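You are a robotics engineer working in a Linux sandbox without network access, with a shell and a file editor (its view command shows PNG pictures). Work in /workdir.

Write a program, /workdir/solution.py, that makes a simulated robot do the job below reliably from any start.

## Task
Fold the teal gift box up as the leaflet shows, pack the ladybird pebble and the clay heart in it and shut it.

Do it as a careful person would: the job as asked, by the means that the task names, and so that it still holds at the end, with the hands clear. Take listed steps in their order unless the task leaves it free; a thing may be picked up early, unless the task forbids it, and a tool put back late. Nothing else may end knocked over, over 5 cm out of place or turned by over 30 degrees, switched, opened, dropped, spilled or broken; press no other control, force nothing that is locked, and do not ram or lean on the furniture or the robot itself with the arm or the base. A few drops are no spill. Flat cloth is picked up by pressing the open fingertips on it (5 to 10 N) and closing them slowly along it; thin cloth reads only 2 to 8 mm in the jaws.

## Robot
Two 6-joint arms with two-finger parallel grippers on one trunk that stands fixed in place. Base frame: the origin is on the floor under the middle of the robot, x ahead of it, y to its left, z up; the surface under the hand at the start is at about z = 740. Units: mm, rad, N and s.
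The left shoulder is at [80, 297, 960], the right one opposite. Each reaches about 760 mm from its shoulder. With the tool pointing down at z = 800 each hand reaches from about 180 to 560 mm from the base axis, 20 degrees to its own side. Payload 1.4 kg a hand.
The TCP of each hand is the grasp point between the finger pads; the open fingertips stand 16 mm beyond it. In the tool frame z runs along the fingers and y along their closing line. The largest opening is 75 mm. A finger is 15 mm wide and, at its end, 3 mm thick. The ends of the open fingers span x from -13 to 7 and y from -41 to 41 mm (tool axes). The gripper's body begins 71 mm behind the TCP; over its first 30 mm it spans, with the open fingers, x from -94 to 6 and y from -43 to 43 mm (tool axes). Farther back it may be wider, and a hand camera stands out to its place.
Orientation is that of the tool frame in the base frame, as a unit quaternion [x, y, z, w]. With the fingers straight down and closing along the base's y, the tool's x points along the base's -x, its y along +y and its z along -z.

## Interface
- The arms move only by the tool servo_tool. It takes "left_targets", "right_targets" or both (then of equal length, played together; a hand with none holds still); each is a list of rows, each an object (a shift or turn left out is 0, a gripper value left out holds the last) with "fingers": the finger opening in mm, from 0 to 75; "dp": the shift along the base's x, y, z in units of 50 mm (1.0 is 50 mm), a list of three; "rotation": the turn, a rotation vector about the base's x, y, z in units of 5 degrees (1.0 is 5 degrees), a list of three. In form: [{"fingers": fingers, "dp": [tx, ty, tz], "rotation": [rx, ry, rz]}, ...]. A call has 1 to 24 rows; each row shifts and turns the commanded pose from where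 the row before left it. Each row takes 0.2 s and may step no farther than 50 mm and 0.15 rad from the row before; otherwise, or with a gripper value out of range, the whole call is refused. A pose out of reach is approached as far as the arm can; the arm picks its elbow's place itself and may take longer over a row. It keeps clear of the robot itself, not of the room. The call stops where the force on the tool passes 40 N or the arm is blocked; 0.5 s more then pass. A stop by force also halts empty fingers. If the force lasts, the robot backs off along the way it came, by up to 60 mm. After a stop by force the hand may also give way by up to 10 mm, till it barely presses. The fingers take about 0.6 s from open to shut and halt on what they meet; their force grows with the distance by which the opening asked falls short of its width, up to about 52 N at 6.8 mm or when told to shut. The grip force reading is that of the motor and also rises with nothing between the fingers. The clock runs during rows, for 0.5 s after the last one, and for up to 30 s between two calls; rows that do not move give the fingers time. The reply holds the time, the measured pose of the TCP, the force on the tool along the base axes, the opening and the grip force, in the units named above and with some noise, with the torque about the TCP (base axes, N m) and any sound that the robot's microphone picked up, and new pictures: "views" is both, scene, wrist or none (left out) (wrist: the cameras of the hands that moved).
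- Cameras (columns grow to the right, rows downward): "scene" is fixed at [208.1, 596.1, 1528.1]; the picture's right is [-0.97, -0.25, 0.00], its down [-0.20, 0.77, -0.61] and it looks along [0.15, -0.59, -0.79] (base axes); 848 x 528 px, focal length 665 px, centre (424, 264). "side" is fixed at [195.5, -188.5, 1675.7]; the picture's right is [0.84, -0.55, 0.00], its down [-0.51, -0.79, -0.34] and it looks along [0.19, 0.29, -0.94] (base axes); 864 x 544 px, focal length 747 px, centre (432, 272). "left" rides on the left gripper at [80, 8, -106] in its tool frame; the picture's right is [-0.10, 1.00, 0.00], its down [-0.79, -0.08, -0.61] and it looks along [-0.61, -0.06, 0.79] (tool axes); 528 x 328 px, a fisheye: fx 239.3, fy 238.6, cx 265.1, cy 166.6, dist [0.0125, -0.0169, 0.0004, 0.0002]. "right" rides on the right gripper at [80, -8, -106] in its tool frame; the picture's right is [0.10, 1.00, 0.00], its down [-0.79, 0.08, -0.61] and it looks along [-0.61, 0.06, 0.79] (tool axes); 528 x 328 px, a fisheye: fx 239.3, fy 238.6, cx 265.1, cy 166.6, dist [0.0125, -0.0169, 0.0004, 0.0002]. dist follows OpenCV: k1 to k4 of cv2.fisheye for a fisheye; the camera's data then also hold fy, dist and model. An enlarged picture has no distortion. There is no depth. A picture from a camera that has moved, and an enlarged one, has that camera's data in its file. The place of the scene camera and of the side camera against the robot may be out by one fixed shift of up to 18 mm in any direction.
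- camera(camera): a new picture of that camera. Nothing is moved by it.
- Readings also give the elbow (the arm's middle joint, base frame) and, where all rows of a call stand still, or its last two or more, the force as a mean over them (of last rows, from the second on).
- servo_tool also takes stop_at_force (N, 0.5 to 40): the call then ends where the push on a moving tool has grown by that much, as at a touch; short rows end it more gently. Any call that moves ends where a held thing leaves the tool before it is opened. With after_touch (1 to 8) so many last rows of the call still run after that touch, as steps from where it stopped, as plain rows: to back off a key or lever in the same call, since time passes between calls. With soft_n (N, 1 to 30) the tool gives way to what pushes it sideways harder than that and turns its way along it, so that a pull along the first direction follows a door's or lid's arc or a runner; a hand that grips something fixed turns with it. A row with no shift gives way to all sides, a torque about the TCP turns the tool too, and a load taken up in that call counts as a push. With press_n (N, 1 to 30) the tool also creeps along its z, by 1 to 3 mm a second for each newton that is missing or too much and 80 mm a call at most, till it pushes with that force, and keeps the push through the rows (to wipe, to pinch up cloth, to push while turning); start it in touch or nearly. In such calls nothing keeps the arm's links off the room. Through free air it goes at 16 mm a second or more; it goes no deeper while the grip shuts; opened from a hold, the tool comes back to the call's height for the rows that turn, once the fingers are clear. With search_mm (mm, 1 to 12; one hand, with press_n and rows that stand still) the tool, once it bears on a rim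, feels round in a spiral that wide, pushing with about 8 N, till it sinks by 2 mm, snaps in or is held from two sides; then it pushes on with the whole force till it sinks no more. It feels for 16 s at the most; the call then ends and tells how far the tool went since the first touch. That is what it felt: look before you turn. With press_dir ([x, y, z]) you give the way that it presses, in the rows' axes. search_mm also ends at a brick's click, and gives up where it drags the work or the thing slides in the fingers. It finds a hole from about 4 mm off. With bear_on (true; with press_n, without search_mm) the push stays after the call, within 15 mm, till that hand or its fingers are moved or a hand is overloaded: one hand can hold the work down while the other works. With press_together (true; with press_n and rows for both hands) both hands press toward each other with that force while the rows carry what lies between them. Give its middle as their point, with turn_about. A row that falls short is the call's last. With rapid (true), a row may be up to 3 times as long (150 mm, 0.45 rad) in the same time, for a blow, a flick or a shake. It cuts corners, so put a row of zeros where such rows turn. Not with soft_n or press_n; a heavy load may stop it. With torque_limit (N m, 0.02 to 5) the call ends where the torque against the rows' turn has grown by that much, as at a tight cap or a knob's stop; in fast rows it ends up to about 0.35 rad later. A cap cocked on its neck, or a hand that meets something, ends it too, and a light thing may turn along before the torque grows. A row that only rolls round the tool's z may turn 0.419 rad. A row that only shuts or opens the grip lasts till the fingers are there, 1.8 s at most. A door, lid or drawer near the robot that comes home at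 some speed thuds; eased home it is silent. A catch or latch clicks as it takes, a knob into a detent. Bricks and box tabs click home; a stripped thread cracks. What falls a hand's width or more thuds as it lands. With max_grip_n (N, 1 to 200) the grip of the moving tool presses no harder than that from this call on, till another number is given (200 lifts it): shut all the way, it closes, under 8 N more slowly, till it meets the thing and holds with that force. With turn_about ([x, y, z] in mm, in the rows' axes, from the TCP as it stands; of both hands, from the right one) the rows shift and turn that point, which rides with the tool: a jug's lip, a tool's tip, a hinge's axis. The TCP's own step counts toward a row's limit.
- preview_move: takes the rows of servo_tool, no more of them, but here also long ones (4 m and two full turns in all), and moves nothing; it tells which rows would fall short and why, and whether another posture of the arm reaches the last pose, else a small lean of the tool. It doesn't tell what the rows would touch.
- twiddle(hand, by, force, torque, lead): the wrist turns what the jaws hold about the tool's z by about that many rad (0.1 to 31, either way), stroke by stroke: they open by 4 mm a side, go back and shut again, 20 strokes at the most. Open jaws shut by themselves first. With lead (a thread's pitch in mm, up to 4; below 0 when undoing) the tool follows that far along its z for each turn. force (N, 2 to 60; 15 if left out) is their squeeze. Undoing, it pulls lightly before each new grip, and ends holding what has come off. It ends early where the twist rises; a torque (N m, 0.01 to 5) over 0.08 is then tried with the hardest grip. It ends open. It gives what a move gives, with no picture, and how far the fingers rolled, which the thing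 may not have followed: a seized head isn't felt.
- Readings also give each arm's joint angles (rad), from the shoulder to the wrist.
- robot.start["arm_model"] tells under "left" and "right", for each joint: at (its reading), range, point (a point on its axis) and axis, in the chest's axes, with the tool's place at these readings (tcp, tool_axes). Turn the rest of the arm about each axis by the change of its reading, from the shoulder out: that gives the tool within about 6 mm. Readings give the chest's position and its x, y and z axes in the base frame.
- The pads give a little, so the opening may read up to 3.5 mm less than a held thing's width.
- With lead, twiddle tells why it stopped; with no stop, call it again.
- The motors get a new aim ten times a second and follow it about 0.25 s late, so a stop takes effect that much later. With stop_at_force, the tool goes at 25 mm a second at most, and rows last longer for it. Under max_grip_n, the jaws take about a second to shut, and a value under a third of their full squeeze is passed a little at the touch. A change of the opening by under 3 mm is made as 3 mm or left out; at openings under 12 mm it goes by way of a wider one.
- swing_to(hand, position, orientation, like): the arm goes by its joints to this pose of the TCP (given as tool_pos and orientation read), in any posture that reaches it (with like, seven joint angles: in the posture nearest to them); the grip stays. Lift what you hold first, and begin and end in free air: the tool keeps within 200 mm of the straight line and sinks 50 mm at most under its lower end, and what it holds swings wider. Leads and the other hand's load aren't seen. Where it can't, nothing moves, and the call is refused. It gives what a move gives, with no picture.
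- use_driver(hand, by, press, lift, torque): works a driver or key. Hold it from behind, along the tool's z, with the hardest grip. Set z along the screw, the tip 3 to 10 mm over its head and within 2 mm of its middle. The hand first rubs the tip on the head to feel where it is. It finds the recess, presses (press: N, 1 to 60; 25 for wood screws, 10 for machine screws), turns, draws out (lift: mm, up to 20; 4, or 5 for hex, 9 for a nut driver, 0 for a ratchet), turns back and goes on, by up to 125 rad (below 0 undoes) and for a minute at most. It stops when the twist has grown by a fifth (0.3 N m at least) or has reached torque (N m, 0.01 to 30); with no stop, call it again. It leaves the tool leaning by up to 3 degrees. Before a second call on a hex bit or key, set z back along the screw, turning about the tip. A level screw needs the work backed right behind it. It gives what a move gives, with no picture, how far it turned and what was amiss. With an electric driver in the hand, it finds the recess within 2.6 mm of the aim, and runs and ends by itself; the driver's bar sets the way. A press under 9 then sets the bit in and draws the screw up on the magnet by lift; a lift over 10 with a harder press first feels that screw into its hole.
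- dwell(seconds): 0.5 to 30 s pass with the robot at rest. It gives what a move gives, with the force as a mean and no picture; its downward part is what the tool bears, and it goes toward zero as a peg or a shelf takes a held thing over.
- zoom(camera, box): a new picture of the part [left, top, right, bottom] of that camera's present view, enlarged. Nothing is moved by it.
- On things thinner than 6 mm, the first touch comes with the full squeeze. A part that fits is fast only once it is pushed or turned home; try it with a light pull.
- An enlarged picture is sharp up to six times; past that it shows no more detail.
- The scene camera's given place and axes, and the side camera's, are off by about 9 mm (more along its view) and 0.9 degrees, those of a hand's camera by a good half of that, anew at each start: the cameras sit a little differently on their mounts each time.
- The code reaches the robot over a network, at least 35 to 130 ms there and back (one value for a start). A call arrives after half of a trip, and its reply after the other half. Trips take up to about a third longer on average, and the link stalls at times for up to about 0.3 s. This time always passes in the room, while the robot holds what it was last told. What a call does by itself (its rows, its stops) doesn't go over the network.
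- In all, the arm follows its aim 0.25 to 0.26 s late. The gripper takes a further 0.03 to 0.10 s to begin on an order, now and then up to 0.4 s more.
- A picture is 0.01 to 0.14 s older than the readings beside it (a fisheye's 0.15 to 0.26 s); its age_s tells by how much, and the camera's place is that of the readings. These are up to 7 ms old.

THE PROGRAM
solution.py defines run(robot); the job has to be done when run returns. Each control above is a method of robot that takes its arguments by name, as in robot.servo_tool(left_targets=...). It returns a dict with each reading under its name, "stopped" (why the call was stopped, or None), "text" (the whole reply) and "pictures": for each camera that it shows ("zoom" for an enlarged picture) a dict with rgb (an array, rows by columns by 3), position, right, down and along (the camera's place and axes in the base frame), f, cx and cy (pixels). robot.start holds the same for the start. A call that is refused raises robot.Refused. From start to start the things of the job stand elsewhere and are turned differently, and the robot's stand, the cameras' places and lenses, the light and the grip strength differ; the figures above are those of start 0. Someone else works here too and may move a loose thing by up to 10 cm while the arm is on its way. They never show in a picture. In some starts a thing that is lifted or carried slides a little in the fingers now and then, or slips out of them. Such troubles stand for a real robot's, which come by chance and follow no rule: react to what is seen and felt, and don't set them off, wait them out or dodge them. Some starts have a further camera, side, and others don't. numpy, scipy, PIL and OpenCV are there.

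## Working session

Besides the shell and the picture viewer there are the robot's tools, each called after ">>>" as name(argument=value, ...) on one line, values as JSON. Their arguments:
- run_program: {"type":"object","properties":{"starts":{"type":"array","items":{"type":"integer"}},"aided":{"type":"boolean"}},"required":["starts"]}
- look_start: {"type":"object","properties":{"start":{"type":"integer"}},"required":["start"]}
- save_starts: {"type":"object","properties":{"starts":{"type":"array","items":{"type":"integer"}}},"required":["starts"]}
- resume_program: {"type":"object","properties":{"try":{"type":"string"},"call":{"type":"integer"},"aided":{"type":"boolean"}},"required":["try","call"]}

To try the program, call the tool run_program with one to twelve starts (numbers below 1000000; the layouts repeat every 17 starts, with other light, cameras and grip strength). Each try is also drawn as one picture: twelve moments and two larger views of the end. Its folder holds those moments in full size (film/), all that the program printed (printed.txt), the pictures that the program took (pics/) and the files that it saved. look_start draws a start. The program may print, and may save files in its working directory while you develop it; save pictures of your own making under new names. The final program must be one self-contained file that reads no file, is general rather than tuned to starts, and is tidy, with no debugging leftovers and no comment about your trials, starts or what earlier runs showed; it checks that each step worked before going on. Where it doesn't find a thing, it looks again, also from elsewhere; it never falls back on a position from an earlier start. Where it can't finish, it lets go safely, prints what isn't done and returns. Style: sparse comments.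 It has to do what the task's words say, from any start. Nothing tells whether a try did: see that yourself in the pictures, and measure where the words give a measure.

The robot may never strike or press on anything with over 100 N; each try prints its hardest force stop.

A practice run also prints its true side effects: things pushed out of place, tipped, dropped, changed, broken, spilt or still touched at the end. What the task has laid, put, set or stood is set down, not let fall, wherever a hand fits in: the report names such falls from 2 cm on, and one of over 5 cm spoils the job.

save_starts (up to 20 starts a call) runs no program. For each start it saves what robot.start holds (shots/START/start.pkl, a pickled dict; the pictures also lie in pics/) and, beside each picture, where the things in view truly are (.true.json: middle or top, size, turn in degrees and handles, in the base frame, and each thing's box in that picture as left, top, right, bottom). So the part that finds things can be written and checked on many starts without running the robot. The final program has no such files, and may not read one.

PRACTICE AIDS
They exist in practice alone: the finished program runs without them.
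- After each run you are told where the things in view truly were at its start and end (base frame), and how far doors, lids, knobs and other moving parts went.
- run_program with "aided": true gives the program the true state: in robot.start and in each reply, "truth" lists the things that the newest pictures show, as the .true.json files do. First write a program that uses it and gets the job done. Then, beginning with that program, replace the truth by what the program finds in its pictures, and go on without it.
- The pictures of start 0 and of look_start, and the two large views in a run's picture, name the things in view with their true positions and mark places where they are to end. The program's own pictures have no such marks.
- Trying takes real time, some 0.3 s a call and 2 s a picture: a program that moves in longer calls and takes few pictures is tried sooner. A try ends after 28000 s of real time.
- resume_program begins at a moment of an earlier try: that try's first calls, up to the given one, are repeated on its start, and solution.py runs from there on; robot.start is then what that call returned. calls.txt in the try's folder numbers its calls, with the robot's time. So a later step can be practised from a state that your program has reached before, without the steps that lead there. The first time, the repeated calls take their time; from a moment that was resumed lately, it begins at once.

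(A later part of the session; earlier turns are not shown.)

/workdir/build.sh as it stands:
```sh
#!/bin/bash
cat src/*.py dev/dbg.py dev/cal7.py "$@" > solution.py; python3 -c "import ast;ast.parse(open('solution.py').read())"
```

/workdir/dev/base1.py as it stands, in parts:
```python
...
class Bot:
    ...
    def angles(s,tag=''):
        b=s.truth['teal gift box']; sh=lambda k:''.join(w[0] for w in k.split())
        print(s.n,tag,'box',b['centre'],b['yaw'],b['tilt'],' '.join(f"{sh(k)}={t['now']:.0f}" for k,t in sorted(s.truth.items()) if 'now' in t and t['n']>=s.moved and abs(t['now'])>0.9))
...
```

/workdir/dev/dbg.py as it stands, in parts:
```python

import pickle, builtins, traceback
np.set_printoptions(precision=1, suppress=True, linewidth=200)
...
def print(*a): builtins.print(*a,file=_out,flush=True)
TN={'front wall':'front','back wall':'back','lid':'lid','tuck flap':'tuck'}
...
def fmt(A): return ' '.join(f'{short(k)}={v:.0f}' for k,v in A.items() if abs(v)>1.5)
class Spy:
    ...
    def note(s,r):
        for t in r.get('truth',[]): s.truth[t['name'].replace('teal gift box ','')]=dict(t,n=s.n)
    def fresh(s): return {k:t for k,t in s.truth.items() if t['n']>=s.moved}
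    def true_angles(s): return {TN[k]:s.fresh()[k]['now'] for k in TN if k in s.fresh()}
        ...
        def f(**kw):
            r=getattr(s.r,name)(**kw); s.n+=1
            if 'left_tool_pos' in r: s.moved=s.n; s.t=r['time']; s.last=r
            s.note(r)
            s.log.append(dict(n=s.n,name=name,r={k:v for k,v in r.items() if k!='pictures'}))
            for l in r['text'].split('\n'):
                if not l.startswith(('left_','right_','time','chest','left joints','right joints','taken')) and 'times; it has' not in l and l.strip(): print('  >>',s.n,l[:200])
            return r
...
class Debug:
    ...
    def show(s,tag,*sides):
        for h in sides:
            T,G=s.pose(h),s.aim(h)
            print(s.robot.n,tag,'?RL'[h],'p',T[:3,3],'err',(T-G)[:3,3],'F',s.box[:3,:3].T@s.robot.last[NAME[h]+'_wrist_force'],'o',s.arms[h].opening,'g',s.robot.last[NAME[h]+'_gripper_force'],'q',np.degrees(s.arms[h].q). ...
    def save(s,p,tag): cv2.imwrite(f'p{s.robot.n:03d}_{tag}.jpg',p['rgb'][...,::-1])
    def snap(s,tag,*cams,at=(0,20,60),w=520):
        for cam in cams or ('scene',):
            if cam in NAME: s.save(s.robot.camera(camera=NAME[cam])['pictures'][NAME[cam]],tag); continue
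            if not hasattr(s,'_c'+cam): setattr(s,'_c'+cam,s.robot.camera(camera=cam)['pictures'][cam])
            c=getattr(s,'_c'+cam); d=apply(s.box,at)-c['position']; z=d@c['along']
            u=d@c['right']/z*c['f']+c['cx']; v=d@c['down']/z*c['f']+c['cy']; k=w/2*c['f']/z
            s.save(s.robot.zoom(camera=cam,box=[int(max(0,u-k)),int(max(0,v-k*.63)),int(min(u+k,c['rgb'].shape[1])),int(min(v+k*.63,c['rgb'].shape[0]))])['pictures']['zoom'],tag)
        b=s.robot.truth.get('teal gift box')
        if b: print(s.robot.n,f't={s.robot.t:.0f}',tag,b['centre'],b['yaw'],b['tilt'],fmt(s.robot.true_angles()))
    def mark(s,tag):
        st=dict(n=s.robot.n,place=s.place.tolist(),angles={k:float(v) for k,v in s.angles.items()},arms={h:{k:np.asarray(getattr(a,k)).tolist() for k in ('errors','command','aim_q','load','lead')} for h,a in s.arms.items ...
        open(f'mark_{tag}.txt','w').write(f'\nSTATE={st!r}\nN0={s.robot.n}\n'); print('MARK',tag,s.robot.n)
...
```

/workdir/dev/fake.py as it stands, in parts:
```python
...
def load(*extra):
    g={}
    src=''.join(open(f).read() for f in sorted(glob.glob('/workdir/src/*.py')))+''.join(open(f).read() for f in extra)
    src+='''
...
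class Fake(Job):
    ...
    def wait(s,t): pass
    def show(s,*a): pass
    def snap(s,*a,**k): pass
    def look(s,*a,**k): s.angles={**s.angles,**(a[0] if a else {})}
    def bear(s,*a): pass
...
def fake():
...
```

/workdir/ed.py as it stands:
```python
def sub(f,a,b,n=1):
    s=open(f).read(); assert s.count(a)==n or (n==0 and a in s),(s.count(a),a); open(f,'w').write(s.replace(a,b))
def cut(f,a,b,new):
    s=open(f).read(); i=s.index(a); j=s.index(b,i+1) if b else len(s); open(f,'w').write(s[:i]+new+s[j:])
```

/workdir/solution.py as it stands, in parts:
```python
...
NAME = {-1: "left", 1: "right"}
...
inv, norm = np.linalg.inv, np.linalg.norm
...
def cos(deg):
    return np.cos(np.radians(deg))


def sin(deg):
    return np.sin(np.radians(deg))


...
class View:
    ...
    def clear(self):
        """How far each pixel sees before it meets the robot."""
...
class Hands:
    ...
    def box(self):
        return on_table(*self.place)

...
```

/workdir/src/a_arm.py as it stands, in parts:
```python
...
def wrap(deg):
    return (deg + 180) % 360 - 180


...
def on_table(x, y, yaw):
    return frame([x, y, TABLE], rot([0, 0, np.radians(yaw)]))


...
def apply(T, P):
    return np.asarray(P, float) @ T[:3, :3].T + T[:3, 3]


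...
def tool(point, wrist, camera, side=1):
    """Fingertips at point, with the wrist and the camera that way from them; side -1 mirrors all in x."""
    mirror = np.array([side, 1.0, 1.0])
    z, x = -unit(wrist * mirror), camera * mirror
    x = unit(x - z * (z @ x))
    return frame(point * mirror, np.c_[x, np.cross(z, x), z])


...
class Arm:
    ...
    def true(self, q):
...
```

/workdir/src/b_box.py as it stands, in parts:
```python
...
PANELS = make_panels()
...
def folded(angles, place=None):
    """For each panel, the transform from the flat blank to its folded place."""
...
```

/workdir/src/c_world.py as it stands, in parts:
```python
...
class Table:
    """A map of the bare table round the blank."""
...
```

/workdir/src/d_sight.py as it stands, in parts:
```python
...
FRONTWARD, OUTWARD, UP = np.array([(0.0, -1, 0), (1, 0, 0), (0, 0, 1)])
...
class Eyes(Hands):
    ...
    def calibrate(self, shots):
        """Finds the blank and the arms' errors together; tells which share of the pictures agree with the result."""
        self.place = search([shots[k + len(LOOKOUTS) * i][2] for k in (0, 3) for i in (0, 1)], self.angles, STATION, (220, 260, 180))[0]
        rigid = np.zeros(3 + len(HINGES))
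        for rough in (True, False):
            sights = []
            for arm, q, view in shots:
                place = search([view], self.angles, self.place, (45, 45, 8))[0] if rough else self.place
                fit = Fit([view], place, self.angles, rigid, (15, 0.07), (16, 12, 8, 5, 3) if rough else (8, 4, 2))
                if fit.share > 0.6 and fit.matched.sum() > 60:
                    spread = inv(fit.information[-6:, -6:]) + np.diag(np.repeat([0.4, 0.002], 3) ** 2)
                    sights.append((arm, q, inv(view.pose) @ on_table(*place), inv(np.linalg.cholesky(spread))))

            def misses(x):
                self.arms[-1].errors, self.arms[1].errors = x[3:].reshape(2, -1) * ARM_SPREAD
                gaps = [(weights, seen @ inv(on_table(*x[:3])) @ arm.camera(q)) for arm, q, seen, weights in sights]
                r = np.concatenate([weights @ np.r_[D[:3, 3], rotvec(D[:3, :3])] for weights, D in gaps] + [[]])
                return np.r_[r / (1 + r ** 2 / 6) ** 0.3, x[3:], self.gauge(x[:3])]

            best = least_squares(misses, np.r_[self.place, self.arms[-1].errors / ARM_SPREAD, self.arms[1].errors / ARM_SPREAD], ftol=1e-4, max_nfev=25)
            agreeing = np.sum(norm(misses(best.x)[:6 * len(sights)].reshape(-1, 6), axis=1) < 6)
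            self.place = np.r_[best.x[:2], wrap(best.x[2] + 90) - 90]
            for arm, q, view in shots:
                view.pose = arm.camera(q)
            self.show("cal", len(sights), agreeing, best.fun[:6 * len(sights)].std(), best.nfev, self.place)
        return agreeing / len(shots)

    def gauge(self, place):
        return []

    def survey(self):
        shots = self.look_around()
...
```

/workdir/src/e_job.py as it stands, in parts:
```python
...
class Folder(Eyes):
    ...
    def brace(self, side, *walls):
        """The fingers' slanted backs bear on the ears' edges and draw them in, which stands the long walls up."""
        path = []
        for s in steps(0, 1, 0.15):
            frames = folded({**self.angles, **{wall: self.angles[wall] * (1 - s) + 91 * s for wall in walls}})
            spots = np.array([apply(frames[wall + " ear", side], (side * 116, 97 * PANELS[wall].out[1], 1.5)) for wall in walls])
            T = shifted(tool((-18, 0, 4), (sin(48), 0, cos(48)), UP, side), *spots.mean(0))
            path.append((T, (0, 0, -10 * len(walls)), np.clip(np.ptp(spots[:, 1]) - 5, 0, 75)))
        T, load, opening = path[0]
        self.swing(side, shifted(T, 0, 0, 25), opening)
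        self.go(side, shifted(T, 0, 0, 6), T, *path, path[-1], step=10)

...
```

```bash
cd /workdir && python3 - <<'E'
from ed import *
sub('src/e_job.py','tool((-18, 0, 4), (sin(48), 0, cos(48)), UP, side)','tool((-18, -2.5, 4), (sin(48), 0.1, cos(48)), UP, side)')
sub('src/d_sight.py',', self.gauge(x[:3])]',']')
sub('src/d_sight.py','''    def gauge(self, place):
        return []

''','')
sub('src/d_sight.py','''            self.show("cal", len(sights), agreeing, best.fun[:6 * len(sights)].std(), best.nfev, self.place)
''','''            self.note("cal", len(sights), agreeing, best.fun[:6 * len(sights)].std().round(2), best.nfev, self.place)
''')
sub('dev/fake.py','    def show(s,*a): pass\n','    def show(s,*a): pass\n    def note(s,*a): print(*a)\n')
cut('dev/dbg.py','    def mark(s,tag):',None,'''    def note(s,*a): print(s.robot.n,*a)
    def mark(s,tag):
        st=dict(job={k:getattr(s,k,None) for k in ('place','angles','station','outset','G','bearing')},table=vars(s.table),items={h:i.place for h,i in s.items.items()},
                arms={h:{k:getattr(a,k) for k in ('errors','command','aim_q','load','lead','mount')} for h,a in s.arms.items()},
                start=dict(arm_model=s.robot.start['arm_model'],pictures={n:dict(s.robot.start['pictures'][n],rgb=0*s.robot.start['pictures'][n]['rgb']) for n in NAME.values()}))
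        open(f'mark_{tag}.txt','w').write(f'\\nSTATE={base64.b64encode(zlib.compress(pickle.dumps(st)))!r}\\nN0={s.robot.n}\\n'); print('MARK',tag,s.robot.n,f't={s.robot.t:.0f} cpu={time.process_time():.0f}')
    def restore(s,st):
        vars(s).update(st['job']); s.table=Table.__new__(Table); vars(s.table).update(st['table'])
        for h in NAME: vars(s.arms[h]).update(st['arms'][h]); s.items[h].place=st['items'][h]
RAW=[]; LOOKS=[]
class View(View):
    def __init__(s,picture,pose,balls):
        RAW.append((dict(picture,rgb=cv2.imencode('.jpg',picture['rgb'][...,::-1],[1,96,7,0x111111])[1]),pose,balls)); super().__init__(picture,pose,balls)
class Oracle(Debug,Job):
    cheat=False
    def mine(s,x,y,yaw):
        T=s.G@on_table(x,y,yaw); return np.array([*T[:2,3],wrap(np.degrees(np.arctan2(T[1,0],T[0,0]))+90)-90])
    def true_place(s):
        t=s.robot.fresh(); b=s.robot.truth['teal gift box']
        F=folded({**s.angles,**s.robot.true_angles()}); P=[[0,0]]; Q=[b['centre'][:2]]
        for k,n in TN.items():
            if k in t and (isinstance(n,str) or n[0] in('outer','top','inner')): P.append(apply(F[n],PANELS[n].hinge)[:2]); Q.append(t[k]['pivot'][:2])
        P,Q=np.array(P)@[1,1j],np.array(Q)@[1,1j]; z=np.sum((Q-Q.mean())*np.conj(P-P.mean()))+3000*np.exp(1j*np.radians(b['yaw'])); z/=abs(z); c=Q.mean()-z*P.mean()
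        return np.array([c.real,c.imag,np.degrees(np.angle(z))] if np.abs(c+z*P-Q).max()<2 else [*b['centre'][:2],b['yaw']])
    def calibrate(s,shots):
        pickle.dump((RAW[-len(shots):],[(a.name,q) for a,q,_ in shots]),open(f'cal{s.robot.n}.pkl','wb'))
        r=super().calibrate(shots); s.snap('cal'); s.G=s.box@inv(on_table(*s.true_place())); return r
    def look(s,*guesses,**kw):
        RAW.clear(); d=dict(n=s.robot.n,place=s.place,angles=dict(s.angles),guesses=guesses,kw=kw,who=sys._getframe(1).f_code.co_name); fail=None
        try: super().look(*guesses,**kw)
        except Trouble as e: fail=e
        s.snap(d['who'],quiet=True); P=s.mine(*s.true_place()); A=s.robot.true_angles(); tilt=s.robot.truth['teal gift box']['tilt']
        LOOKS.append(dict(d,raw=RAW[:],true=(P,A,tilt),got=(s.place,dict(s.angles))))
        print(s.robot.n,d['who'],P,*[f'tilt {tilt}']*(tilt>1),fmt({k:v for k,v in A.items() if abs(v-d['angles'][k])>1.5}),'| err',s.place-P,fmt({k:s.angles[k]-v for k,v in A.items()}),f'sh {s.fit.share:.2f}','FAIL'*bool(fail))
        if s.cheat and (fail or norm(s.place-P)>2.5 or max([abs(s.angles[k]-v) for k,v in A.items()],default=0)>4): s.place=P; s.angles={**s.angles,**A}; print('   CHEAT')
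        elif fail: raise fail
    def track(s,*a):
        s.fit=super().track(*a); return s.fit
    def find(s,item):
        super().find(item); t=s.robot.truth.get(item.name)
        if t: P=s.mine(*t['centre'][:2],t['yaw']); print(s.robot.n,item.name,P,t['centre'][2],t['tilt'],'err',item.place[:2]-P[:2],round(wrap(item.place[2]-P[2])))
def run(robot):
    spy=Spy(robot)
    try:
        st=pickle.loads(zlib.decompress(base64.b64decode(STATE))) if 'STATE' in globals() else None
        if st: spy.start=dict(spy.start,**st['start'])
        j=Oracle(spy)
        if st: j.restore(st)
        main(j)
    except Trouble as e: print('TROUBLE',e)
    except Exception: print(traceback.format_exc())
    finally: pickle.dump(spy.log,open('log.pkl','wb')); pickle.dump(LOOKS,open('looks.pkl','wb'))
def chain(j,first='prepare',last='close'):
    names=[f.__name__ for f in j.STEPS]
    for n in names[names.index(first):names.index(last)+1]: getattr(j,n)(); j.mark(n)
''')
sub('dev/dbg.py','import pickle, builtins, traceback','import pickle, builtins, traceback, zlib, base64, time, sys')
sub('dev/dbg.py','at=(0,20,60),w=520):','at=(0,20,60),w=520,quiet=False):')
sub('dev/dbg.py',"        if b: print(s.robot.n,f't={s.robot.t:.0f}',tag,b['centre'],b['yaw'],b['tilt'],fmt(s.robot.true_angles()))","        if b and not quiet: print(s.robot.n,' ',tag,b['centre'],b['yaw'],b['tilt'],fmt({k:v for k,v in s.robot.true_angles().items() if abs(v-s.angles[k])>1.5}))")
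sub('dev/dbg.py',"""print(s.robot.n,tag,'?RL'[h],'p',T[:3,3],'err',(T-G)[:3,3],'F',s.box[:3,:3].T@s.robot.last[NAME[h]+'_wrist_force'],'o',s.arms[h].opening,'g',s.robot.last[NAME[h]+'_gripper_force'],'q',np.degrees(s.arms[h].q).round())""","""print('   #',s.robot.n,tag,'?RL'[h],'p',T[:3,3],'err',(T-G)[:3,3],'F',s.box[:3,:3].T@s.robot.last[NAME[h]+'_wrist_force'],'o',s.arms[h].opening,'g',s.robot.last[NAME[h]+'_gripper_force'])""")
E
sed -i 's/ dev\/cal7.py//' build.sh
cat > dev/x2.py <<'E'
def main(j):
    j.cheat=True; chain(j)
E
./build.sh dev/x2.py; grep -n "'centre'\|\"centre\"" shots/7/pics/*.true.json | head -2; python3 -c "
import json,glob
for t in json.load(open(glob.glob('shots/7/pics/*scene*.true.json')[0])): print(t) if 'box' not in t['name'] else 0"
```

```text
shots/7/pics/000_left.true.json:1:{"time_s": 0.0, "things": [{"name": "teal gift box", "centre": [364.0, -8.0, 741.0], "size": [166.0, 98.0, 3.0], "yaw": -98.0, "tilt": 0, "foot_top_z": [740.0, 743.0], "box": [170, 94, 265, 144]}, {"name": "ladybird pebble", "centre": [286.0, 249.0, 751.0], "size": [48.0, 38.0, 22.0], "yaw": -126.0, "tilt": 0, "foot_top_z": [740.0, 762.0], "box": [346, 54, 374, 81]}, {"name": "teal gift box inside", "top": [368.0, -8.0, 743.0], "size": [122.0, 71.0], "yaw": -98.0}, {"name": "clay heart", "centre": [290.0, -398.0, 748.0], "size": [48.0, 40.0, 17.0], "yaw": -104.0, "tilt": 0, "foot_top_z": [740.0, 757.0], "box": [51, 114, 70, 136]}, {"name": "teal gift box right inner wall", "centre": [340.0, -187.0, 741.0], "handles": [[337.0, -209.0, 741.0]], "moves": "turns", "axis": [-0.99, 0.13, 0.0], "pivot": [344.0, -157.0, 741.0], "now": -0.0, "shut_open": [90.0, 0.0], "box": [114, 101, 154, 145]}, {"name": "teal gift box right wall top", "centre": [345.0, -154.0, 741.0], "moves":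 "turns", "axis": [-0.99, 0.13, 0.0], "pivot": [345.0, -151.0, 741.0], "now": -0.0, "shut_open": [90.0, 0.0], "box": [137, 100, 156, 144]}, {"name": "teal gift box right outer wall", "centre": [349.0, -121.0, 741.0], "moves": "turns", "axis": [-0.99, 0.13, 0.0], "pivot": [353.0, -90.0, 741.0], "now": -0.0, "shut_open": [90.0, 0.0], "box": [139, 97, 183, 145]}, {"name": "teal gift box right back ear", "centre": [428.0, -118.0, 741.0], "handles": [[422.0, -133.0, 741.0]], "moves": "turns", "axis": [-0.99, 0.13, 0.0], "pivot": [433.0, -97.0, 741.0], "now": 0.0, "shut_open": [90.0, 0.0], "box": [163, 144, 187, 167]}, {"name": "teal gift box right lid wing", "centre": [507.0, -122.0, 741.0], "handles": [[514.0, -145.0, 741.0]], "moves": "turns", "axis": [-0.99, 0.13, 0.0], "pivot": [509.0, -100.0, 741.0], "now": 0.0, "shut_open": [90.0, 0.0]}, {"name": "teal gift box right front ear", "centre": [273.0, -98.0, 741.0], "handles": [[275.0, -114.0, 741.0]], "moves": "turns", "axis": [-0.99, 0.13, 0.0], "pivot": [274.0, -76.0, 741.0], "now": -0.0, "shut_open": [90.0, 0.0], "box": [145, 66, 176, 99]}, {"name": "teal gift box left front ear", "centre": [300.0, 103.0, 741.0], "handles": [[306.0, 118.0, 741.0]], "moves": "turns", "axis": [0.99, -0.13, 0.0], "pivot": [295.0, 82.0, 741.0], "now": -0.0, "shut_open": [90.0, 0.0], "box": [263, 63, 290, 95]}, {"name": "teal gift box front wall", "centre": [286.0, 3.0, 741.0], "moves": "turns", "axis": [0.13, 0.99, 0.0], "pivot": [316.0, -1.0, 741.0], "now": 0.0, "shut_open": [90.0, 0.0], "box": [165, 60, 264, 100]}, {"name": "teal gift box back wall", "centre": [443.0, -18.0, 741.0], "moves": "turns", "axis": [-0.13, -0.99, 0.0], "pivot": [413.0, -14.0, 741.0], "now": -0.0, "shut_open": [90.0, 0.0], "box": [182, 143, 264, 168]}, {"name": "teal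 gift box left outer wall", "centre": [379.0, 105.0, 741.0], "moves": "turns", "axis": [0.99, -0.13, 0.0], "pivot": [375.0, 75.0, 741.0], "now": -0.0, "shut_open": [90.0, 0.0], "box": [265, 94, 301, 143]}, {"name": "teal gift box left wall top", "centre": [384.0, 139.0, 741.0], "moves": "turns", "axis": [0.99, -0.13, 0.0], "pivot": [383.0, 135.0, 741.0], "now": -0.0, "shut_open": [90.0, 0.0], "box": [295, 97, 305, 142]}, {"name": "teal gift box lid", "centre": [520.0, -28.0, 741.0], "moves": "turns", "axis": [-0.13, -0.99, 0.0], "pivot": [473.0, -22.0, 741.0], "now": -0.0, "shut_open": [90.0, 0.0], "box": [206, 168, 260, 199]}]}
shots/7/pics/000_right.true.json:1:{"time_s": 0.0, "things": [{"name": "teal gift box", "centre": [364.0, -8.0, 741.0], "size": [166.0, 98.0, 3.0], "yaw": -98.0, "tilt": 0, "foot_top_z": [740.0, 743.0], "box": [338, 18, 459, 114]}, {"name": "ladybird pebble", "centre": [286.0, 249.0, 751.0], "size": [48.0, 38.0, 22.0], "yaw": -126.0, "tilt": 0, "foot_top_z": [740.0, 762.0], "box": [494, 42, 517, 76]}, {"name": "teal gift box inside", "top": [368.0, -8.0, 743.0], "size": [122.0, 71.0], "yaw": -98.0}, {"name": "clay heart", "centre": [290.0, -398.0, 748.0], "size": [48.0, 40.0, 17.0], "yaw": -104.0, "tilt": 0, "foot_top_z": [740.0, 757.0], "box": [103, -1, 149, 41]}, {"name": "teal gift box right inner wall", "centre": [340.0, -187.0, 741.0], "handles": [[337.0, -209.0, 741.0]], "moves": "turns", "axis": [-0.99, 0.13, 0.0], "pivot": [344.0, -157.0, 741.0], "now": -0.0, "shut_open": [90.0, 0.0], "box": [259, 5, 320, 78]}, {"name": "teal gift box right wall top", "centre": [345.0, -154.0, 741.0], "moves": "turns", "axis": [-0.99, 0.13, 0.0], "pivot": [345.0, -151.0, 741.0], "now": -0.0, "shut_open": [90.0, 0.0], "box": [298, 10, 326, 80]}, {"name": "teal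 gift box right outer wall", "centre": [349.0, -121.0, 741.0], "moves": "turns", "axis": [-0.99, 0.13, 0.0], "pivot": [353.0, -90.0, 741.0], "now": -0.0, "shut_open": [90.0, 0.0], "box": [300, 8, 373, 91]}, {"name": "teal gift box right back ear", "centre": [428.0, -118.0, 741.0], "handles": [[422.0, -133.0, 741.0]], "moves": "turns", "axis": [-0.99, 0.13, 0.0], "pivot": [433.0, -97.0, 741.0], "now": 0.0, "shut_open": [90.0, 0.0], "box": [312, 85, 351, 126]}, {"name": "teal gift box right lid wing", "centre": [507.0, -122.0, 741.0], "handles": [[514.0, -145.0, 741.0]], "moves": "turns", "axis": [-0.99, 0.13, 0.0], "pivot": [509.0, -100.0, 741.0], "now": 0.0, "shut_open": [90.0, 0.0], "box": [301, 127, 343, 173]}, {"name": "teal gift box right front ear", "centre": [273.0, -98.0, 741.0], "handles": [[275.0, -114.0, 741.0]], "moves": "turns", "axis": [-0.99, 0.13, 0.0], "pivot": [274.0, -76.0, 741.0], "now": -0.0, "shut_open": [90.0, 0.0], "box": [329, -25, 384, 24]}, {"name": "teal gift box left front ear", "centre": [300.0, 103.0, 741.0], "handles": [[306.0, 118.0, 741.0]], "moves": "turns", "axis": [0.99, -0.13, 0.0], "pivot": [295.0, 82.0, 741.0], "now": -0.0, "shut_open": [90.0, 0.0], "box": [438, 17, 477, 68]}, {"name": "teal gift box front wall", "centre": [286.0, 3.0, 741.0], "moves": "turns", "axis": [0.13, 0.99, 0.0], "pivot": [316.0, -1.0, 741.0], "now": 0.0, "shut_open": [90.0, 0.0], "box": [355, -22, 468, 63]}, {"name": "teal gift box back wall", "centre": [443.0, -18.0, 741.0], "moves": "turns", "axis": [-0.13, -0.99, 0.0], "pivot": [413.0, -14.0, 741.0], "now": -0.0, "shut_open": [90.0, 0.0], "box": [336, 87, 432, 142]}, {"name": "teal gift box left outer wall", "centre": [379.0, 105.0, 741.0], "moves": "turns", "axis": [0.99, -0.13, 0.0], "pivot": [375.0, 75.0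, 741.0], "now": -0.0, "shut_open": [90.0, 0.0], "box": [422, 49, 479, 122]}, {"name": "teal gift box left wall top", "centre": [384.0, 139.0, 741.0], "moves": "turns", "axis": [0.99, -0.13, 0.0], "pivot": [383.0, 135.0, 741.0], "now": -0.0, "shut_open": [90.0, 0.0], "box": [445, 63, 479, 121]}, {"name": "teal gift box lid", "centre": [520.0, -28.0, 741.0], "moves": "turns", "axis": [-0.13, -0.99, 0.0], "pivot": [473.0, -22.0, 741.0], "now": -0.0, "shut_open": [90.0, 0.0], "box": [325, 126, 414, 183]}]}Traceback (most recent call last):
  File "<string>", line 3, in <module>
    for t in json.load(open(glob.glob('shots/7/pics/*scene*.true.json')[0])): print(t) if 'box' not in t['name'] else 0
                                                                                                       ~^^^^^^^^
TypeError: string indices must be integers, not 'str'
```

>>> run_program(starts=[7,1,4], aided=true)

```text
start 7: the program ran to its end; ended at 1088 s after 647 calls; force stops 0; side effects: none; picture: runs/093_start7/film.png
truly, at the start (base frame, mm): teal gift box middle [364.0, -8.0, 741.0], turned -98.0 degrees; ladybird pebble middle [286.0, 249.0, 751.0], turned -126.0 degrees; teal gift box inside top [368.0, -8.0, 743.0], turned -98.0 degrees; clay heart middle [290.0, -398.0, 748.0], turned -104.0 degrees; teal gift box right inner wall middle [340.0, -187.0, 741.0], turned to -0.0 degrees (shut 90.0, open 0.0); teal gift box right wall top middle [345.0, -154.0, 741.0], turned to -0.0 degrees (shut 90.0, open 0.0); teal gift box right outer wall middle [349.0, -121.0, 741.0], turned to -0.0 degrees (shut 90.0, open 0.0); teal gift box right back ear middle [428.0, -118.0, 741.0], turned to 0.0 degrees (shut 90.0, open 0.0); teal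 gift box right lid wing middle [507.0, -122.0, 741.0], turned to 0.0 degrees (shut 90.0, open 0.0); teal gift box right front ear middle [273.0, -98.0, 741.0], turned to -0.0 degrees (shut 90.0, open 0.0); teal gift box left front ear middle [300.0, 103.0, 741.0], turned to -0.0 degrees (shut 90.0, open 0.0); teal gift box front wall middle [286.0, 3.0, 741.0], turned to 0.0 degrees (shut 90.0, open 0.0); teal gift box back wall middle [443.0, -18.0, 741.0], turned to -0.0 degrees (shut 90.0, open 0.0); teal gift box left outer wall middle [379.0, 105.0, 741.0], turned to -0.0 degrees (shut 90.0, open 0.0); teal gift box left wall top middle [384.0, 139.0, 741.0], turned to -0.0 degrees (shut 90.0, open 0.0); teal gift box lid middle [520.0, -28.0, 741.0], turned to -0.0 degrees (shut 90.0, open 0.0)
truly, at the end (base frame, mm): teal gift box middle [452.0, -4.0, 741.0], turned -85.0 degrees; ladybird pebble middle [457.0, 23.0, 754.0], turned 4.0 degrees; teal gift box inside top [456.0, -4.0, 743.0], turned -85.0 degrees; clay heart middle [455.0, -25.0, 751.0], turned -134.0 degrees; teal gift box right wall top middle [459.0, -84.0, 803.0], turned to 88.6 degrees (shut 90.0, open 0.0); teal gift box left wall top middle [445.0, 76.0, 802.0], turned to 92.9 degrees (shut 90.0, open 0.0); teal gift box right front ear middle [431.0, -86.0, 771.0], turned to 89.6 degrees (shut 90.0, open 0.0); teal gift box right lid wing middle [455.0, -73.0, 791.0], turned to 99.2 degrees (shut 90.0, open 0.0); teal gift box right outer wall middle [459.0, -87.0, 772.0], turned to 89.6 degrees (shut 90.0, open 0.0); teal gift box left front ear middle [417.0, 73.0, 771.0], turned to 90.0 degrees (shut 90.0, open 0.0); teal gift box left outer wall middle [445.0, 79.0, 772.0],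 turned to 89.6 degrees (shut 90.0, open 0.0); teal gift box left lid wing middle [443.0, 64.0, 791.0], turned to 97.6 degrees (shut 90.0, open 0.0); teal gift box right inner wall middle [458.0, -80.0, 773.0], turned to 90.7 degrees (shut 90.0, open 0.0); teal gift box left inner wall middle [445.0, 72.0, 772.0], turned to 86.5 degrees (shut 90.0, open 0.0); teal gift box left back ear middle [472.0, 78.0, 770.0], turned to 90.1 degrees (shut 90.0, open 0.0); teal gift box tuck flap middle [407.0, -8.0, 796.0], turned to 100.7 degrees (shut 90.0, open 0.0)
truly, parts that move: teal gift box right inner wall turns from 90 (shut) to 0 (open) degrees: -0 at the start, -0 to 138.3 on the way, 90.7 at the end; teal gift box right wall top turns from 90 (shut) to 0 (open) degrees: -0 at the start, -0.1 to 92.8 on the way, 88.6 at the end; teal gift box right outer wall turns from 90 (shut) to 0 (open) degrees: -0 at the start, -0.1 to 90.5 on the way, 89.6 at the end; teal gift box right back ear turns from 90 (shut) to 0 (open) degrees: 0 at the start, -0.7 to 164.8 on the way, 89.4 at the end; teal gift box right lid wing turns from 90 (shut) to 0 (open) degrees: 0 at the start, 0 to 172 on the way, 99.2 at the end; teal gift box right front ear turns from 90 (shut) to 0 (open) degrees: -0 at the start, -0 to 172 on the way, 89.6 at the end; teal gift box left front ear turns from 90 (shut) to 0 (open) degrees: -0 at the start, -0 to 171.9 on the way, 90 at the end; teal gift box front wall turns from 90 (shut) to 0 (open) degrees: 0 at the start, 0 to 128.8 on the way, 89.2 at the end

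start 1: the program ran to its end; ended at 342 s after 199 calls; force stops 0; side effects: none; picture: runs/093_start1/film.png
truly, at the start (base frame, mm): teal gift box middle [481.0, 57.0, 741.0], turned -110.0 degrees; ladybird pebble middle [652.0, 219.0, 751.0], turned -163.0 degrees; teal gift box inside top [485.0, 56.0, 743.0], turned -110.0 degrees; clay heart middle [507.0, -321.0, 748.0], turned -128.0 degrees; teal gift box left front ear middle [442.0, 179.0, 741.0], turned to -0.0 degrees (shut 90.0, open 0.0); teal gift box right inner wall middle [419.0, -113.0, 741.0], turned to -0.0 degrees (shut 90.0, open 0.0); teal gift box front wall middle [406.0, 84.0, 741.0], turned to 0.0 degrees (shut 90.0, open 0.0); teal gift box right wall top middle [430.0, -82.0, 741.0], turned to -0.0 degrees (shut 90.0, open 0.0); teal gift box right front ear middle [373.0, -12.0, 741.0], turned to -0.0 degrees (shut 90.0, open 0.0); teal gift box right outer wall middle [442.0, -50.0, 741.0], turned to -0.0 degrees (shut 90.0, open 0.0); teal gift box left outer wall middle [520.0, 164.0, 741.0], turned to -0.0 degrees (shut 90.0, open 0.0); teal gift box left wall top middle [531.0, 196.0, 741.0], turned to -0.0 degrees (shut 90.0, open 0.0); teal gift box left inner wall middle [542.0, 227.0, 741.0], turned to -0.0 degrees (shut 90.0, open 0.0); teal gift box right back ear middle [520.0, -65.0, 741.0], turned to 0.0 degrees (shut 90.0, open 0.0); teal gift box left back ear middle [589.0, 126.0, 741.0], turned to 0.0 degrees (shut 90.0, open 0.0); teal gift box back wall middle [556.0, 30.0, 741.0], turned to -0.0 degrees (shut 90.0, open 0.0)
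truly, at the end (base frame, mm): teal gift box middle [405.0, 7.0, 742.0], turned -95.0 degrees; ladybird pebble middle [652.0, 219.0, 751.0], turned -163.0 degrees; teal gift box inside top [409.0, 6.0, 743.0], turned -95.0 degrees; clay heart middle [507.0, -321.0, 748.0], turned -128.0 degrees; teal gift box right inner wall middle [388.0, -173.0, 742.0], turned to 0.0 degrees (shut 90.0, open 0.0); teal gift box left inner wall middle [422.0, 187.0, 742.0], turned to 0.2 degrees (shut 90.0, open 0.0); teal gift box left wall top middle [419.0, 154.0, 742.0], turned to -0.3 degrees (shut 90.0, open 0.0); teal gift box right wall top middle [391.0, -140.0, 742.0], turned to 0.0 degrees (shut 90.0, open 0.0); teal gift box left front ear middle [337.0, 115.0, 742.0], turned to 0.0 degrees (shut 90.0, open 0.0); teal gift box left outer wall middle [416.0, 120.0, 742.0], turned to 0.0 degrees (shut 90.0, open 0.0); teal gift box right outer wall middle [394.0, -107.0, 742.0], turned to 0.0 degrees (shut 90.0, open 0.0); teal gift box right front ear middle [318.0, -87.0, 742.0], turned to 0.1 degrees (shut 90.0, open 0.0); teal gift box right back ear middle [472.0, -101.0, 749.0], turned to 1.1 degrees (shut 90.0, open 0.0); teal gift box left back ear middle [491.0, 100.0, 749.0], turned to 0.0 degrees (shut 90.0, open 0.0); teal gift box right lid wing middle [549.0, -102.0, 770.0], turned to 0.3 degrees (shut 90.0, open 0.0); teal gift box front wall middle [326.0, 14.0, 742.0], turned to 0.0 degrees (shut 90.0, open 0.0)
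truly, parts that move: teal gift box left front ear turns from 90 (shut) to 0 (open) degrees: -0 at the start, -0 to 0.1 on the way, 0 at the end; teal gift box right inner wall turns from 90 (shut) to 0 (open) degrees: -0 at the start, -0 to -0 on the way, 0 at the end; teal gift box front wall turns from 90 (shut) to 0 (open) degrees: 0 at the start, 0 to 0 on the way, 0 at the end; teal gift box right wall top turns from 90 (shut) to 0 (open) degrees: -0 at the start, -0 to -0 on the way, 0 at the end; teal gift box right front ear turns from 90 (shut) to 0 (open) degrees: -0 at the start, -0 to 0.1 on the way, 0.1 at the end; teal gift box right outer wall turns from 90 (shut) to 0 (open) degrees: -0 at the start, -0 to 0.2 on the way, 0 at the end; teal gift box left outer wall turns from 90 (shut) to 0 (open) degrees: -0 at the start, -0.5 to -0 on the way, 0 at the end; teal gift box left wall top turns from 90 (shut) to 0 (open) degrees: -0 at the start, -0.3 to 0.1 on the way, -0.3 at the end

start 4: the program ran to its end; ended at 416 s after 245 calls; force stops 0; side effects: none; picture: runs/093_start4/film.png
truly, at the start (base frame, mm): teal gift box middle [445.0, -62.0, 741.0], turned 13.0 degrees; ladybird pebble middle [404.0, 245.0, 751.0], turned 39.0 degrees; teal gift box inside top [445.0, -58.0, 743.0], turned 13.0 degrees; clay heart middle [579.0, -266.0, 748.0], turned -120.0 degrees; white one-by-four window frame middle [372.0, -493.0, 761.0], turned 93.0 degrees; teal gift box left lid wing middle [319.0, 70.0, 741.0], turned to 0.0 degrees (shut 90.0, open 0.0); black one-by-two brick middle [368.0, -574.0, 752.0], turned -88.0 degrees; teal gift box left back ear middle [329.0, -8.0, 741.0], turned to 0.0 degrees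 (shut 90.0, open 0.0); teal gift box lid middle [410.0, 92.0, 741.0], turned to -0.0 degrees (shut 90.0, open 0.0); teal gift box tuck flap middle [394.0, 164.0, 741.0], turned to -0.0 degrees (shut 90.0, open 0.0); teal gift box back wall middle [428.0, 16.0, 741.0], turned to -0.0 degrees (shut 90.0, open 0.0); orange three-by-eight building plate middle [449.0, -525.0, 745.0], turned 89.0 degrees; teal gift box left outer wall middle [334.0, -87.0, 741.0], turned to -0.0 degrees (shut 90.0, open 0.0); teal gift box left wall top middle [301.0, -95.0, 741.0], turned to -0.0 degrees (shut 90.0, open 0.0); teal gift box left inner wall middle [269.0, -102.0, 741.0], turned to -0.0 degrees (shut 90.0, open 0.0); teal gift box right lid wing middle [502.0, 112.0, 741.0], turned to 0.0 degrees (shut 90.0, open 0.0)
truly, at the end (base frame, mm): teal gift box middle [397.0, 6.0, 742.0], turned -87.0 degrees; ladybird pebble middle [483.0, 305.0, 751.0], turned -22.0 degrees; teal gift box inside top [401.0, 6.0, 743.0], turned -87.0 degrees; clay heart middle [579.0, -266.0, 748.0], turned -120.0 degrees; teal gift box left inner wall middle [387.0, 186.0, 742.0], turned to 0.3 degrees (shut 90.0, open 0.0); teal gift box right inner wall middle [408.0, -175.0, 742.0], turned to 0.1 degrees (shut 90.0, open 0.0); teal gift box left wall top middle [389.0, 153.0, 742.0], turned to -0.3 degrees (shut 90.0, open 0.0); teal gift box right wall top middle [406.0, -142.0, 742.0], turned to 0.0 degrees (shut 90.0, open 0.0); teal gift box right outer wall middle [404.0, -108.0, 742.0], turned to -0.0 degrees (shut 90.0, open 0.0); teal gift box left outer wall middle [391.0, 119.0, 742.0], turned to 0.0 degrees (shut 90.0, open 0.0); teal gift box right front ear middle [325.0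, -100.0, 742.0], turned to 0.2 degrees (shut 90.0, open 0.0); teal gift box left front ear middle [313.0, 102.0, 742.0], turned to 0.0 degrees (shut 90.0, open 0.0); teal gift box left back ear middle [469.0, 111.0, 746.0], turned to 0.0 degrees (shut 90.0, open 0.0); teal gift box right back ear middle [481.0, -91.0, 746.0], turned to 0.7 degrees (shut 90.0, open 0.0); teal gift box left lid wing middle [548.0, 109.0, 757.0], turned to -0.0 degrees (shut 90.0, open 0.0); teal gift box right lid wing middle [559.0, -79.0, 757.0], turned to 0.3 degrees (shut 90.0, open 0.0)
truly, parts that move: teal gift box left lid wing turns from 90 (shut) to 0 (open) degrees: 0 at the start, 0 to 0 on the way, -0 at the end; teal gift box left back ear turns from 90 (shut) to 0 (open) degrees: 0 at the start, 0 to 0 on the way, 0 at the end; teal gift box lid turns from 90 (shut) to 0 (open) degrees: -0 at the start, -1.2 to 0.4 on the way, 0.4 at the end; teal gift box tuck flap turns from 90 (shut) to 0 (open) degrees: -0 at the start, -0 to 0.2 on the way, 0.2 at the end; teal gift box back wall turns from 90 (shut) to 0 (open) degrees: -0 at the start, -0 to 24.5 on the way, 8.2 at the end; teal gift box left outer wall turns from 90 (shut) to 0 (open) degrees: -0 at the start, -0.4 to -0 on the way, 0 at the end; teal gift box left wall top turns from 90 (shut) to 0 (open) degrees: -0 at the start, -0.3 to -0 on the way, -0.3 at the end; teal gift box left inner wall turns from 90 (shut) to 0 (open) degrees: -0 at the start, -0 to 0.4 on the way, 0.3 at the end
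```

```bash
cd /workdir && grep -v '^   #' runs/093_start7/out.txt | cut -c1-210; for s in 1 4; do echo; grep -v '^   #' runs/093_start$s/out.txt | cut -c1-200; done
```

```text
80 cal 26 26 0.62 8 [361.2  -6.8 -97.8]
80 cal 26 26 0.57 3 [361.1  -6.8 -97.8]
82   cal [364.0, -8.0, 741.0] -98.0 0 
MARK survey 82 t=106 cpu=9
86 ladybird pebble [ 283.9  250.2 -126.2] 751.0 0 err [-0.6 -0. ] 0
94   carry [364.0, -8.0, 741.0] -98.0 0 
99 ladybird pebble [489.  299.6 -30.2] 751.0 0 err [-1.1  1.7] 0
105 prepare [361.1  -6.8 -97.8]  | err [-0.4  0.5 -0. ]  sh 0.80 
MARK parked 105 t=146 cpu=10
MARK prepare 105 t=146 cpu=10
118   prise [364.0, -8.0, 742.0] -98.0 0 back=38 beR=2
124 raise_back [361.2  -6.8 -97.8] back=11 | err [-2.   1.   0.2]  sh 0.74 
129   back [362.0, -7.0, 742.0] -98.0 0 lid=8 wR=3
137 raise_back [359.4  -6.5 -98.4]  | err [-0.  0.  0.]  sh 0.86 
MARK back 137 t=212 cpu=11
147 push [399.4   1.8 -92.3]  | err [ 1.  -0.3 -0. ]  sh 0.92 
MARK station 147 t=232 cpu=12
159   prise [402.0, 1.0, 742.0] -92.0 0 iL=43
165 lift_flap [399.1   1.8 -92.5] iL=19 | err [-0.1  0.4  0. ] tL=7 iL=-7 sh 0.89 
   CHEAT
177   prise [402.0, 1.0, 742.0] -92.0 0 iR=44
183 lift_flap [398.8   1.8 -92.4] iR=19 | err [-0.   0.5 -0.1] tR=5 iR=-6 sh 0.88 
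   CHEAT
MARK flaps 183 t=283 cpu=13
193   prise [401.0, 1.0, 741.0] -92.0 0 front=32
199 raise_front [398.1   1.8 -92.5]  | err [ 0.4  0.4 -0. ]  sh 0.81 
205   front [408.0, -1.0, 741.0] -88.0 0 front=129
213 raise_front [404.8  -0.5 -87.8]  | err [0.7 0.4 0.1]  sh 0.94 
MARK raise_walls 213 t=349 cpu=14
219   ear [408.0, -1.0, 741.0] -88.0 0 back=55 beR=165
225 turn_ear [405.   -0.4 -87.7] back=59 beR=96 | err [-0.6  1.5  0.1] front=-2 sh 0.65 
229   ear [408.0, -1.0, 741.0] -88.0 0 front=68 feR=172
235 turn_ear [405.   -0.4 -87.7] front=68 feR=100 | err [ 1.8  0.9 -0.2]  sh 0.61 
242 turn_ears [405.1  -0.7 -87.6]  | err [ 0.3  0.6 -0.1]  sh 0.88 
248   ear [407.0, -1.0, 741.0] -88.0 0 back=56 beL=168
254 turn_ear [404.1  -0.7 -87.9] beL=98 | err [-2.1 -3.  -0.2] beL=-54 sh 0.66 
   CHEAT
259   ear [408.0, -2.0, 741.0] -88.0 0 front=63 feL=172
265 turn_ear [405.1  -1.1 -88.6] front=63 feL=100 | err [ 0.1 -0.4  0. ]  sh 0.64 
272 turn_ears [405.1  -0.7 -88.6]  | err [ 0.6 -0.   0. ]  sh 0.89 
MARK turn_ears 272 t=467 cpu=20
279 lock_side [405.3  -0.5 -88.5] front=91 back=89 feL=109 | err [-0.4  1.4 -0. ] feL=-9 sh 0.84 
   CHEAT
284   roll [408.0, -1.0, 741.0] -88.0 0 feR=90 beR=90 oR=90 tR=16 iR=138
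  >> 285 stopped in row 7 (right hand): the held thing left the tool; the commanded pose is now the measured one
  >> 288 stopped in row 17 (right hand): the held thing left the tool; the commanded pose is now the measured one
  >> 289 heard: click
290   latch [410.0, -1.0, 741.0] -88.0 0 feL=113 beL=100 feR=90 beR=90 oR=90 tR=93 iR=88
292   latch [410.0, -1.0, 741.0] -88.0 0 feL=113 beL=100 feR=89 beR=89 oR=90 tR=92 iR=87
302 lock_side [405.7  -0.2 -87.2] feL=100 feR=89 beR=89 oR=90 tR=92 iR=87 | err [ 1.   1.4 -0.1] feL=9 iR=2 sh 0.94 
   CHEAT
MARK lockright 302 t=523 cpu=22
311 lock_side [401.    1.4 -86.1]  | err [-0.9 -0.2 -0.1]  sh 0.92 
316   roll [405.0, 0.0, 742.0] -86.0 0 feL=90 beL=90 oL=90 tL=19 iL=137
  >> 317 stopped in row 2 (left hand): the held thing left the tool; the commanded pose is now the measured one
  >> 318 stopped in row 8 (left hand): the held thing left the tool; the commanded pose is now the measured one
  >> 321 stopped in row 14 (left hand): the held thing left the tool; the commanded pose is now the measured one
  >> 322 heard: click
323   latch [407.0, -1.0, 741.0] -87.0 0 feL=89 beL=89 oL=90 tL=93 iL=86
325   latch [407.0, -1.0, 741.0] -87.0 0 feL=89 beL=89 oL=90 tL=93 iL=86
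337 lock_side [401.7  -1.6 -87.7] feL=89 beL=89 oL=90 tL=92 iL=87 | err [ 1.   0.4 -0. ] iL=2 sh 0.94 
MARK lockleft 337 t=581 cpu=24
MARK lock_sides 337 t=581 cpu=24
351 place_tray [441.1   0.7 -88.8] iL=87 tR=90 iR=89 | err [ 0.6 -0.3 -0.3] iL=2 tR=2 iR=-2 sh 0.94 
355 ladybird pebble [489.  299.6 -30.2] 751.0 0 err [-0.9  1.6] 0
363   carry [442.0, 0.0, 741.0] -88.0 0 iL=87 iR=89
370 pack [438.    1.9 -89.6] iL=87 tR=90 iR=89 | err [ 0.9  0.4 -0. ] iL=2 tR=2 iR=-2 sh 0.94 
trouble: the ladybird pebble isn't to be seen
416 recover [438.    1.9 -89.6] iL=87 tR=90 iR=89 | err [ 1.5  0.3 -0.1] iL=2 tR=3 iR=-2 sh 0.95 
420 clay heart [ 285.9 -396.8 -104.2] 748.0 0 err [ 0.  -1.3] 2
424 clay heart [ 285.9 -396.8 -104.2] 748.0 0 err [ 0.  -1.6] 2
432   carry [441.0, 1.0, 741.0] -89.0 0 iL=87 tR=90 iR=89
437 clay heart [ 471.2 -293.4 -112.2] 748.0 0 err [-0.2 -0.3] -2
443 pack [438.    1.9 -89.6] iL=87 tR=90 iR=89 | err [ 0.9  0.4 -0. ] iL=2 tR=3 iR=-2 sh 0.94 
447 clay heart [ 471.2 -293.4 -112.2] 748.0 0 err [ 0.1 -0.1] -2
451 clay heart [ 471.2 -293.4 -112.2] 748.0 0 err [-0.  -0.5] 4
459   carry [441.0, 1.0, 741.0] -89.0 0 iL=87 tR=90 iR=89
466 pack [437.8   1.7 -89.7] iL=87 tR=90 iR=89 | err [0.9 0.3 0.1] iL=2 tR=3 iR=-2 sh 0.94 
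470 clay heart [ 442.   -15.3 -137.2] 751.0 0 err [2.8 1.2] -1
476 pack_items [439.7   5.3 -87.7] iL=87 tR=90 iR=89 | err [1.3 0.2 0.1] iL=2 tR=3 iR=-2 sh 0.94 
MARK pack_items 476 t=785 cpu=32
484 hold_tray [437.8   3.9 -89.1] tR=90 iR=89 | err [-1.6  1.4  0.2] tR=3 iR=-2 sh 0.86 
492   tuck [441.0, 3.0, 741.0] -89.0 0 lid=-9 tuck=154 tR=90 iR=89
499 turn_tuck [438.2   3.8 -89. ] tuck=104 tL=92 iR=89 | err [-1.4  1.2  0. ] lid=-2 tuck=-38 tL=-2 iR=-2 sh 0.83 
   CHEAT
504   wing [440.0, 3.0, 742.0] -90.0 0 lid=-4 tuck=90 wR=171 tR=90
510 turn_wing [437.4   3.5 -89.9] tuck=90 | err [-2.5  1.6  0.3] tuck=14 sh 0.81 
   CHEAT
519 fold_lid [436.4   3.  -89. ] tR=90 | err [0.3 0.1 0.1] tL=2 tR=4 sh 0.81 
527 hold_tray [439.7   4.2 -88.4] tuck=96 tR=90 | err [ 0.2  1.3 -0. ] tuck=-6 tR=4 sh 0.54 
   CHEAT
  >> 529 stopped in row 18 (left hand): the held thing left the tool; the commanded pose is now the measured one
533   wing [445.0, 0.0, 742.0] -89.0 0 wL=168 tL=91
541 turn_wing [442.1   0.7 -89.2] tuck=84 | err [-8.  -1.5  0.1] back=-2 lid=-6 tuck=12 sh 0.63 
   CHEAT
550 fold_lid [441.5   0.7 -89.8] wL=98 oL=90 tL=91 | err [-0.2 -0.   0. ] wL=-7 tL=2 tR=2 sh 0.84 
   CHEAT
MARK fold_lid 550 t=906 cpu=38
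556 shut_lid [441.3   0.7 -90. ] tL=94 iL=86 | err [ 0.1 -0.   0.2] tuck=-2 tL=-3 iL=2 sh 0.64 
562   shut [444.0, 0.0, 741.0] -90.0 0 lid=71 tuck=116 tL=94 iL=86
567   shut [444.0, 0.0, 741.0] -90.0 0 lid=92 tuck=90 tL=94 iL=86
575 shut_lid [441.1  -1.  -89.5] tL=93 iL=86 | err [ 1.4 -0.3 -0.1] tL=-2 iL=2 sh 0.94 
581 shut_lid [441.1  -1.1 -89.5] tuck=101 tL=94 iL=86 | err [ 0.9 -0.1 -0.1] tuck=-2 tL=-3 iL=2 sh 0.64 
586   shut [446.0, -2.0, 741.0] -88.0 0 front=91 lid=85 tuck=105 tL=94 iL=86
591   shut [447.0, -2.0, 741.0] -88.0 0 lid=92 tuck=90 tL=94 iL=86
599 shut_lid [443.9  -2.2 -88.2] tL=93 iL=86 | err [ 0.9 -0.3  0.1] tL=-2 iL=2 sh 0.94 
605 shut_lid [444.   -2.6 -88.2] tL=94 iL=86 | err [ 0.5 -0.1  0. ] tL=-3 iL=2 sh 0.64 
610   shut [449.0, -3.0, 741.0] -87.0 0 front=91 lid=85 tuck=105 tL=94 iL=86
615   shut [449.0, -3.0, 741.0] -87.0 0 lid=92 tuck=90 tL=94 iL=86
623 shut_lid [446.1  -2.9 -86.9] tL=93 iL=86 | err [ 1.3 -0.1  0. ] tL=-2 iL=2 sh 0.94 
629 shut_lid [446.2  -3.5 -86.8] tL=94 iL=86 | err [ 0.9 -0.1 -0.2] tL=-3 iL=2 sh 0.64 
634   shut [452.0, -4.0, 741.0] -85.0 0 front=91 lid=78 tuck=102 tL=94 iL=86
639   shut [452.0, -4.0, 741.0] -85.0 0 lid=92 tuck=90 tL=94 iL=86
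647 shut_lid [448.9  -3.6 -85.3] tL=93 iL=86 | err [ 1.3 -0.2  0. ] tL=-2 iL=2 sh 0.94 
TROUBLE it didn't work out

80 cal 22 22 0.5 13 [ 492.6   54.6 -110.2]
80 cal 26 26 0.49 4 [ 492.7   54.4 -110.2]
82   cal [481.0, 57.0, 741.0] -110.0 0 
MARK survey 82 t=110 cpu=10
88 prepare [ 492.7   54.4 -110.2]  | err [-0.5  0.3  0.1]  sh 0.81 
MARK parked 88 t=124 cpu=10
98 push [419.4   4.9 -95.5]  | err [ 0.3 -0.4  0.1]  sh 0.92 
MARK prepare 98 t=145 cpu=11
111   prise [408.0, 7.0, 742.0] -95.0 0 
117 raise_back [419.7   4.7 -95.3]  | err [-2.2  1.2  0.2]  sh 0.75 
   CHEAT
124 raise_back [419.6   4.7 -95.2]  | err [ 0.3 -0.   0. ]  sh 0.90 
137   prise [408.0, 7.0, 742.0] -95.0 0 
143 raise_back [419.6   4.7 -95.2]  | err [-2.5  1.3  0.3]  sh 0.76 
   CHEAT
150 raise_back [419.6   4.7 -95.2]  | err [0.1 0.  0.1]  sh 0.90 
163   prise [409.0, 7.0, 742.0] -95.0 0 back=38 beR=3
169 raise_back [420.2   4.7 -95. ] back=11 | err [-2.5  1.2  0.3]  sh 0.80 
   CHEAT
174   back [407.0, 7.0, 742.0] -95.0 0 
184 raise_back [421.1   4.5 -95.3] tilt 15  | err [-0.9  0.2  0.3]  sh 0.35 FAIL
   CHEAT
191   back [405.0, 7.0, 742.0] -96.0 0 
199 raise_back [416.7   4.5 -95.8]  | err [ 0.4 -0.1  0.1]  sh 0.89 
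TROUBLE it didn't work out

80 cal 25 25 0.61 12 [448.3 -70.5  12.1]
80 cal 26 26 0.53 4 [448.4 -70.6  12.1]
82   cal [445.0, -62.0, 741.0] 13.0 0 
MARK survey 82 t=112 cpu=10
86 ladybird pebble [411.2 237.1  38.2] 751.0 0 err [0.3 2.2] 172
94   carry [445.0, -62.0, 741.0] 13.0 0 
99 ladybird pebble [491.  296.1 -22.8] 751.0 0 err [-0.5  2.7] 5
105 prepare [448.5 -70.6  12.1]  | err [-0.2  0.1 -0. ]  sh 0.76 
MARK parked 105 t=151 cpu=11
115 push [422.2 -42.  -24.1]  | err [ 0.1 -0.2 -0.1]  sh 0.90 
125 push [406.2 -10.3 -76.1]  | err [ 0.3  0.5 -0. ]  sh 0.93 
135 push [404.3  -1.8 -86.8]  | err [0.5 0.3 0. ]  sh 0.93 
MARK prepare 135 t=214 cpu=13
148   prise [400.0, 6.0, 742.0] -86.0 0 
154 raise_back [404.3  -1.9 -86.8]  | err [-2.7  1.6  0.4]  sh 0.73 
   CHEAT
161 raise_back [404.2  -1.9 -86.8]  | err [ 0.3  0.7 -0. ]  sh 0.92 
174   prise [401.0, 6.0, 742.0] -86.0 0 
180 raise_back [404.7  -2.  -86.7]  | err [-0.7  0.1  0.2]  sh 0.68 
187 raise_back [404.9  -2.  -86.6] tilt 3  | err [ 1.   1.1 -0.1]  sh 0.84 
200   prise [398.0, 6.0, 742.0] -86.0 0 back=4
206 raise_back [402.5  -1.8 -87.1] back=4 | err [-2.5  1.7  0.2] back=-2 sh 0.74 
   CHEAT
213 raise_back [402.7  -1.9 -87.1] tilt 3  | err [ 1.6  0.8 -0.1]  sh 0.81 
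226   prise [398.0, 6.0, 742.0] -86.0 0 back=5
232 raise_back [402.   -2.  -87.3] back=5 | err [-1.2  1.1  0.2]  sh 0.64 
237   back [397.0, 6.0, 742.0] -87.0 0 
245 raise_back [401.2  -2.2 -87.4]  | err [ 0.3  0.9 -0.1]  sh 0.91 
TROUBLE it didn't work out
```

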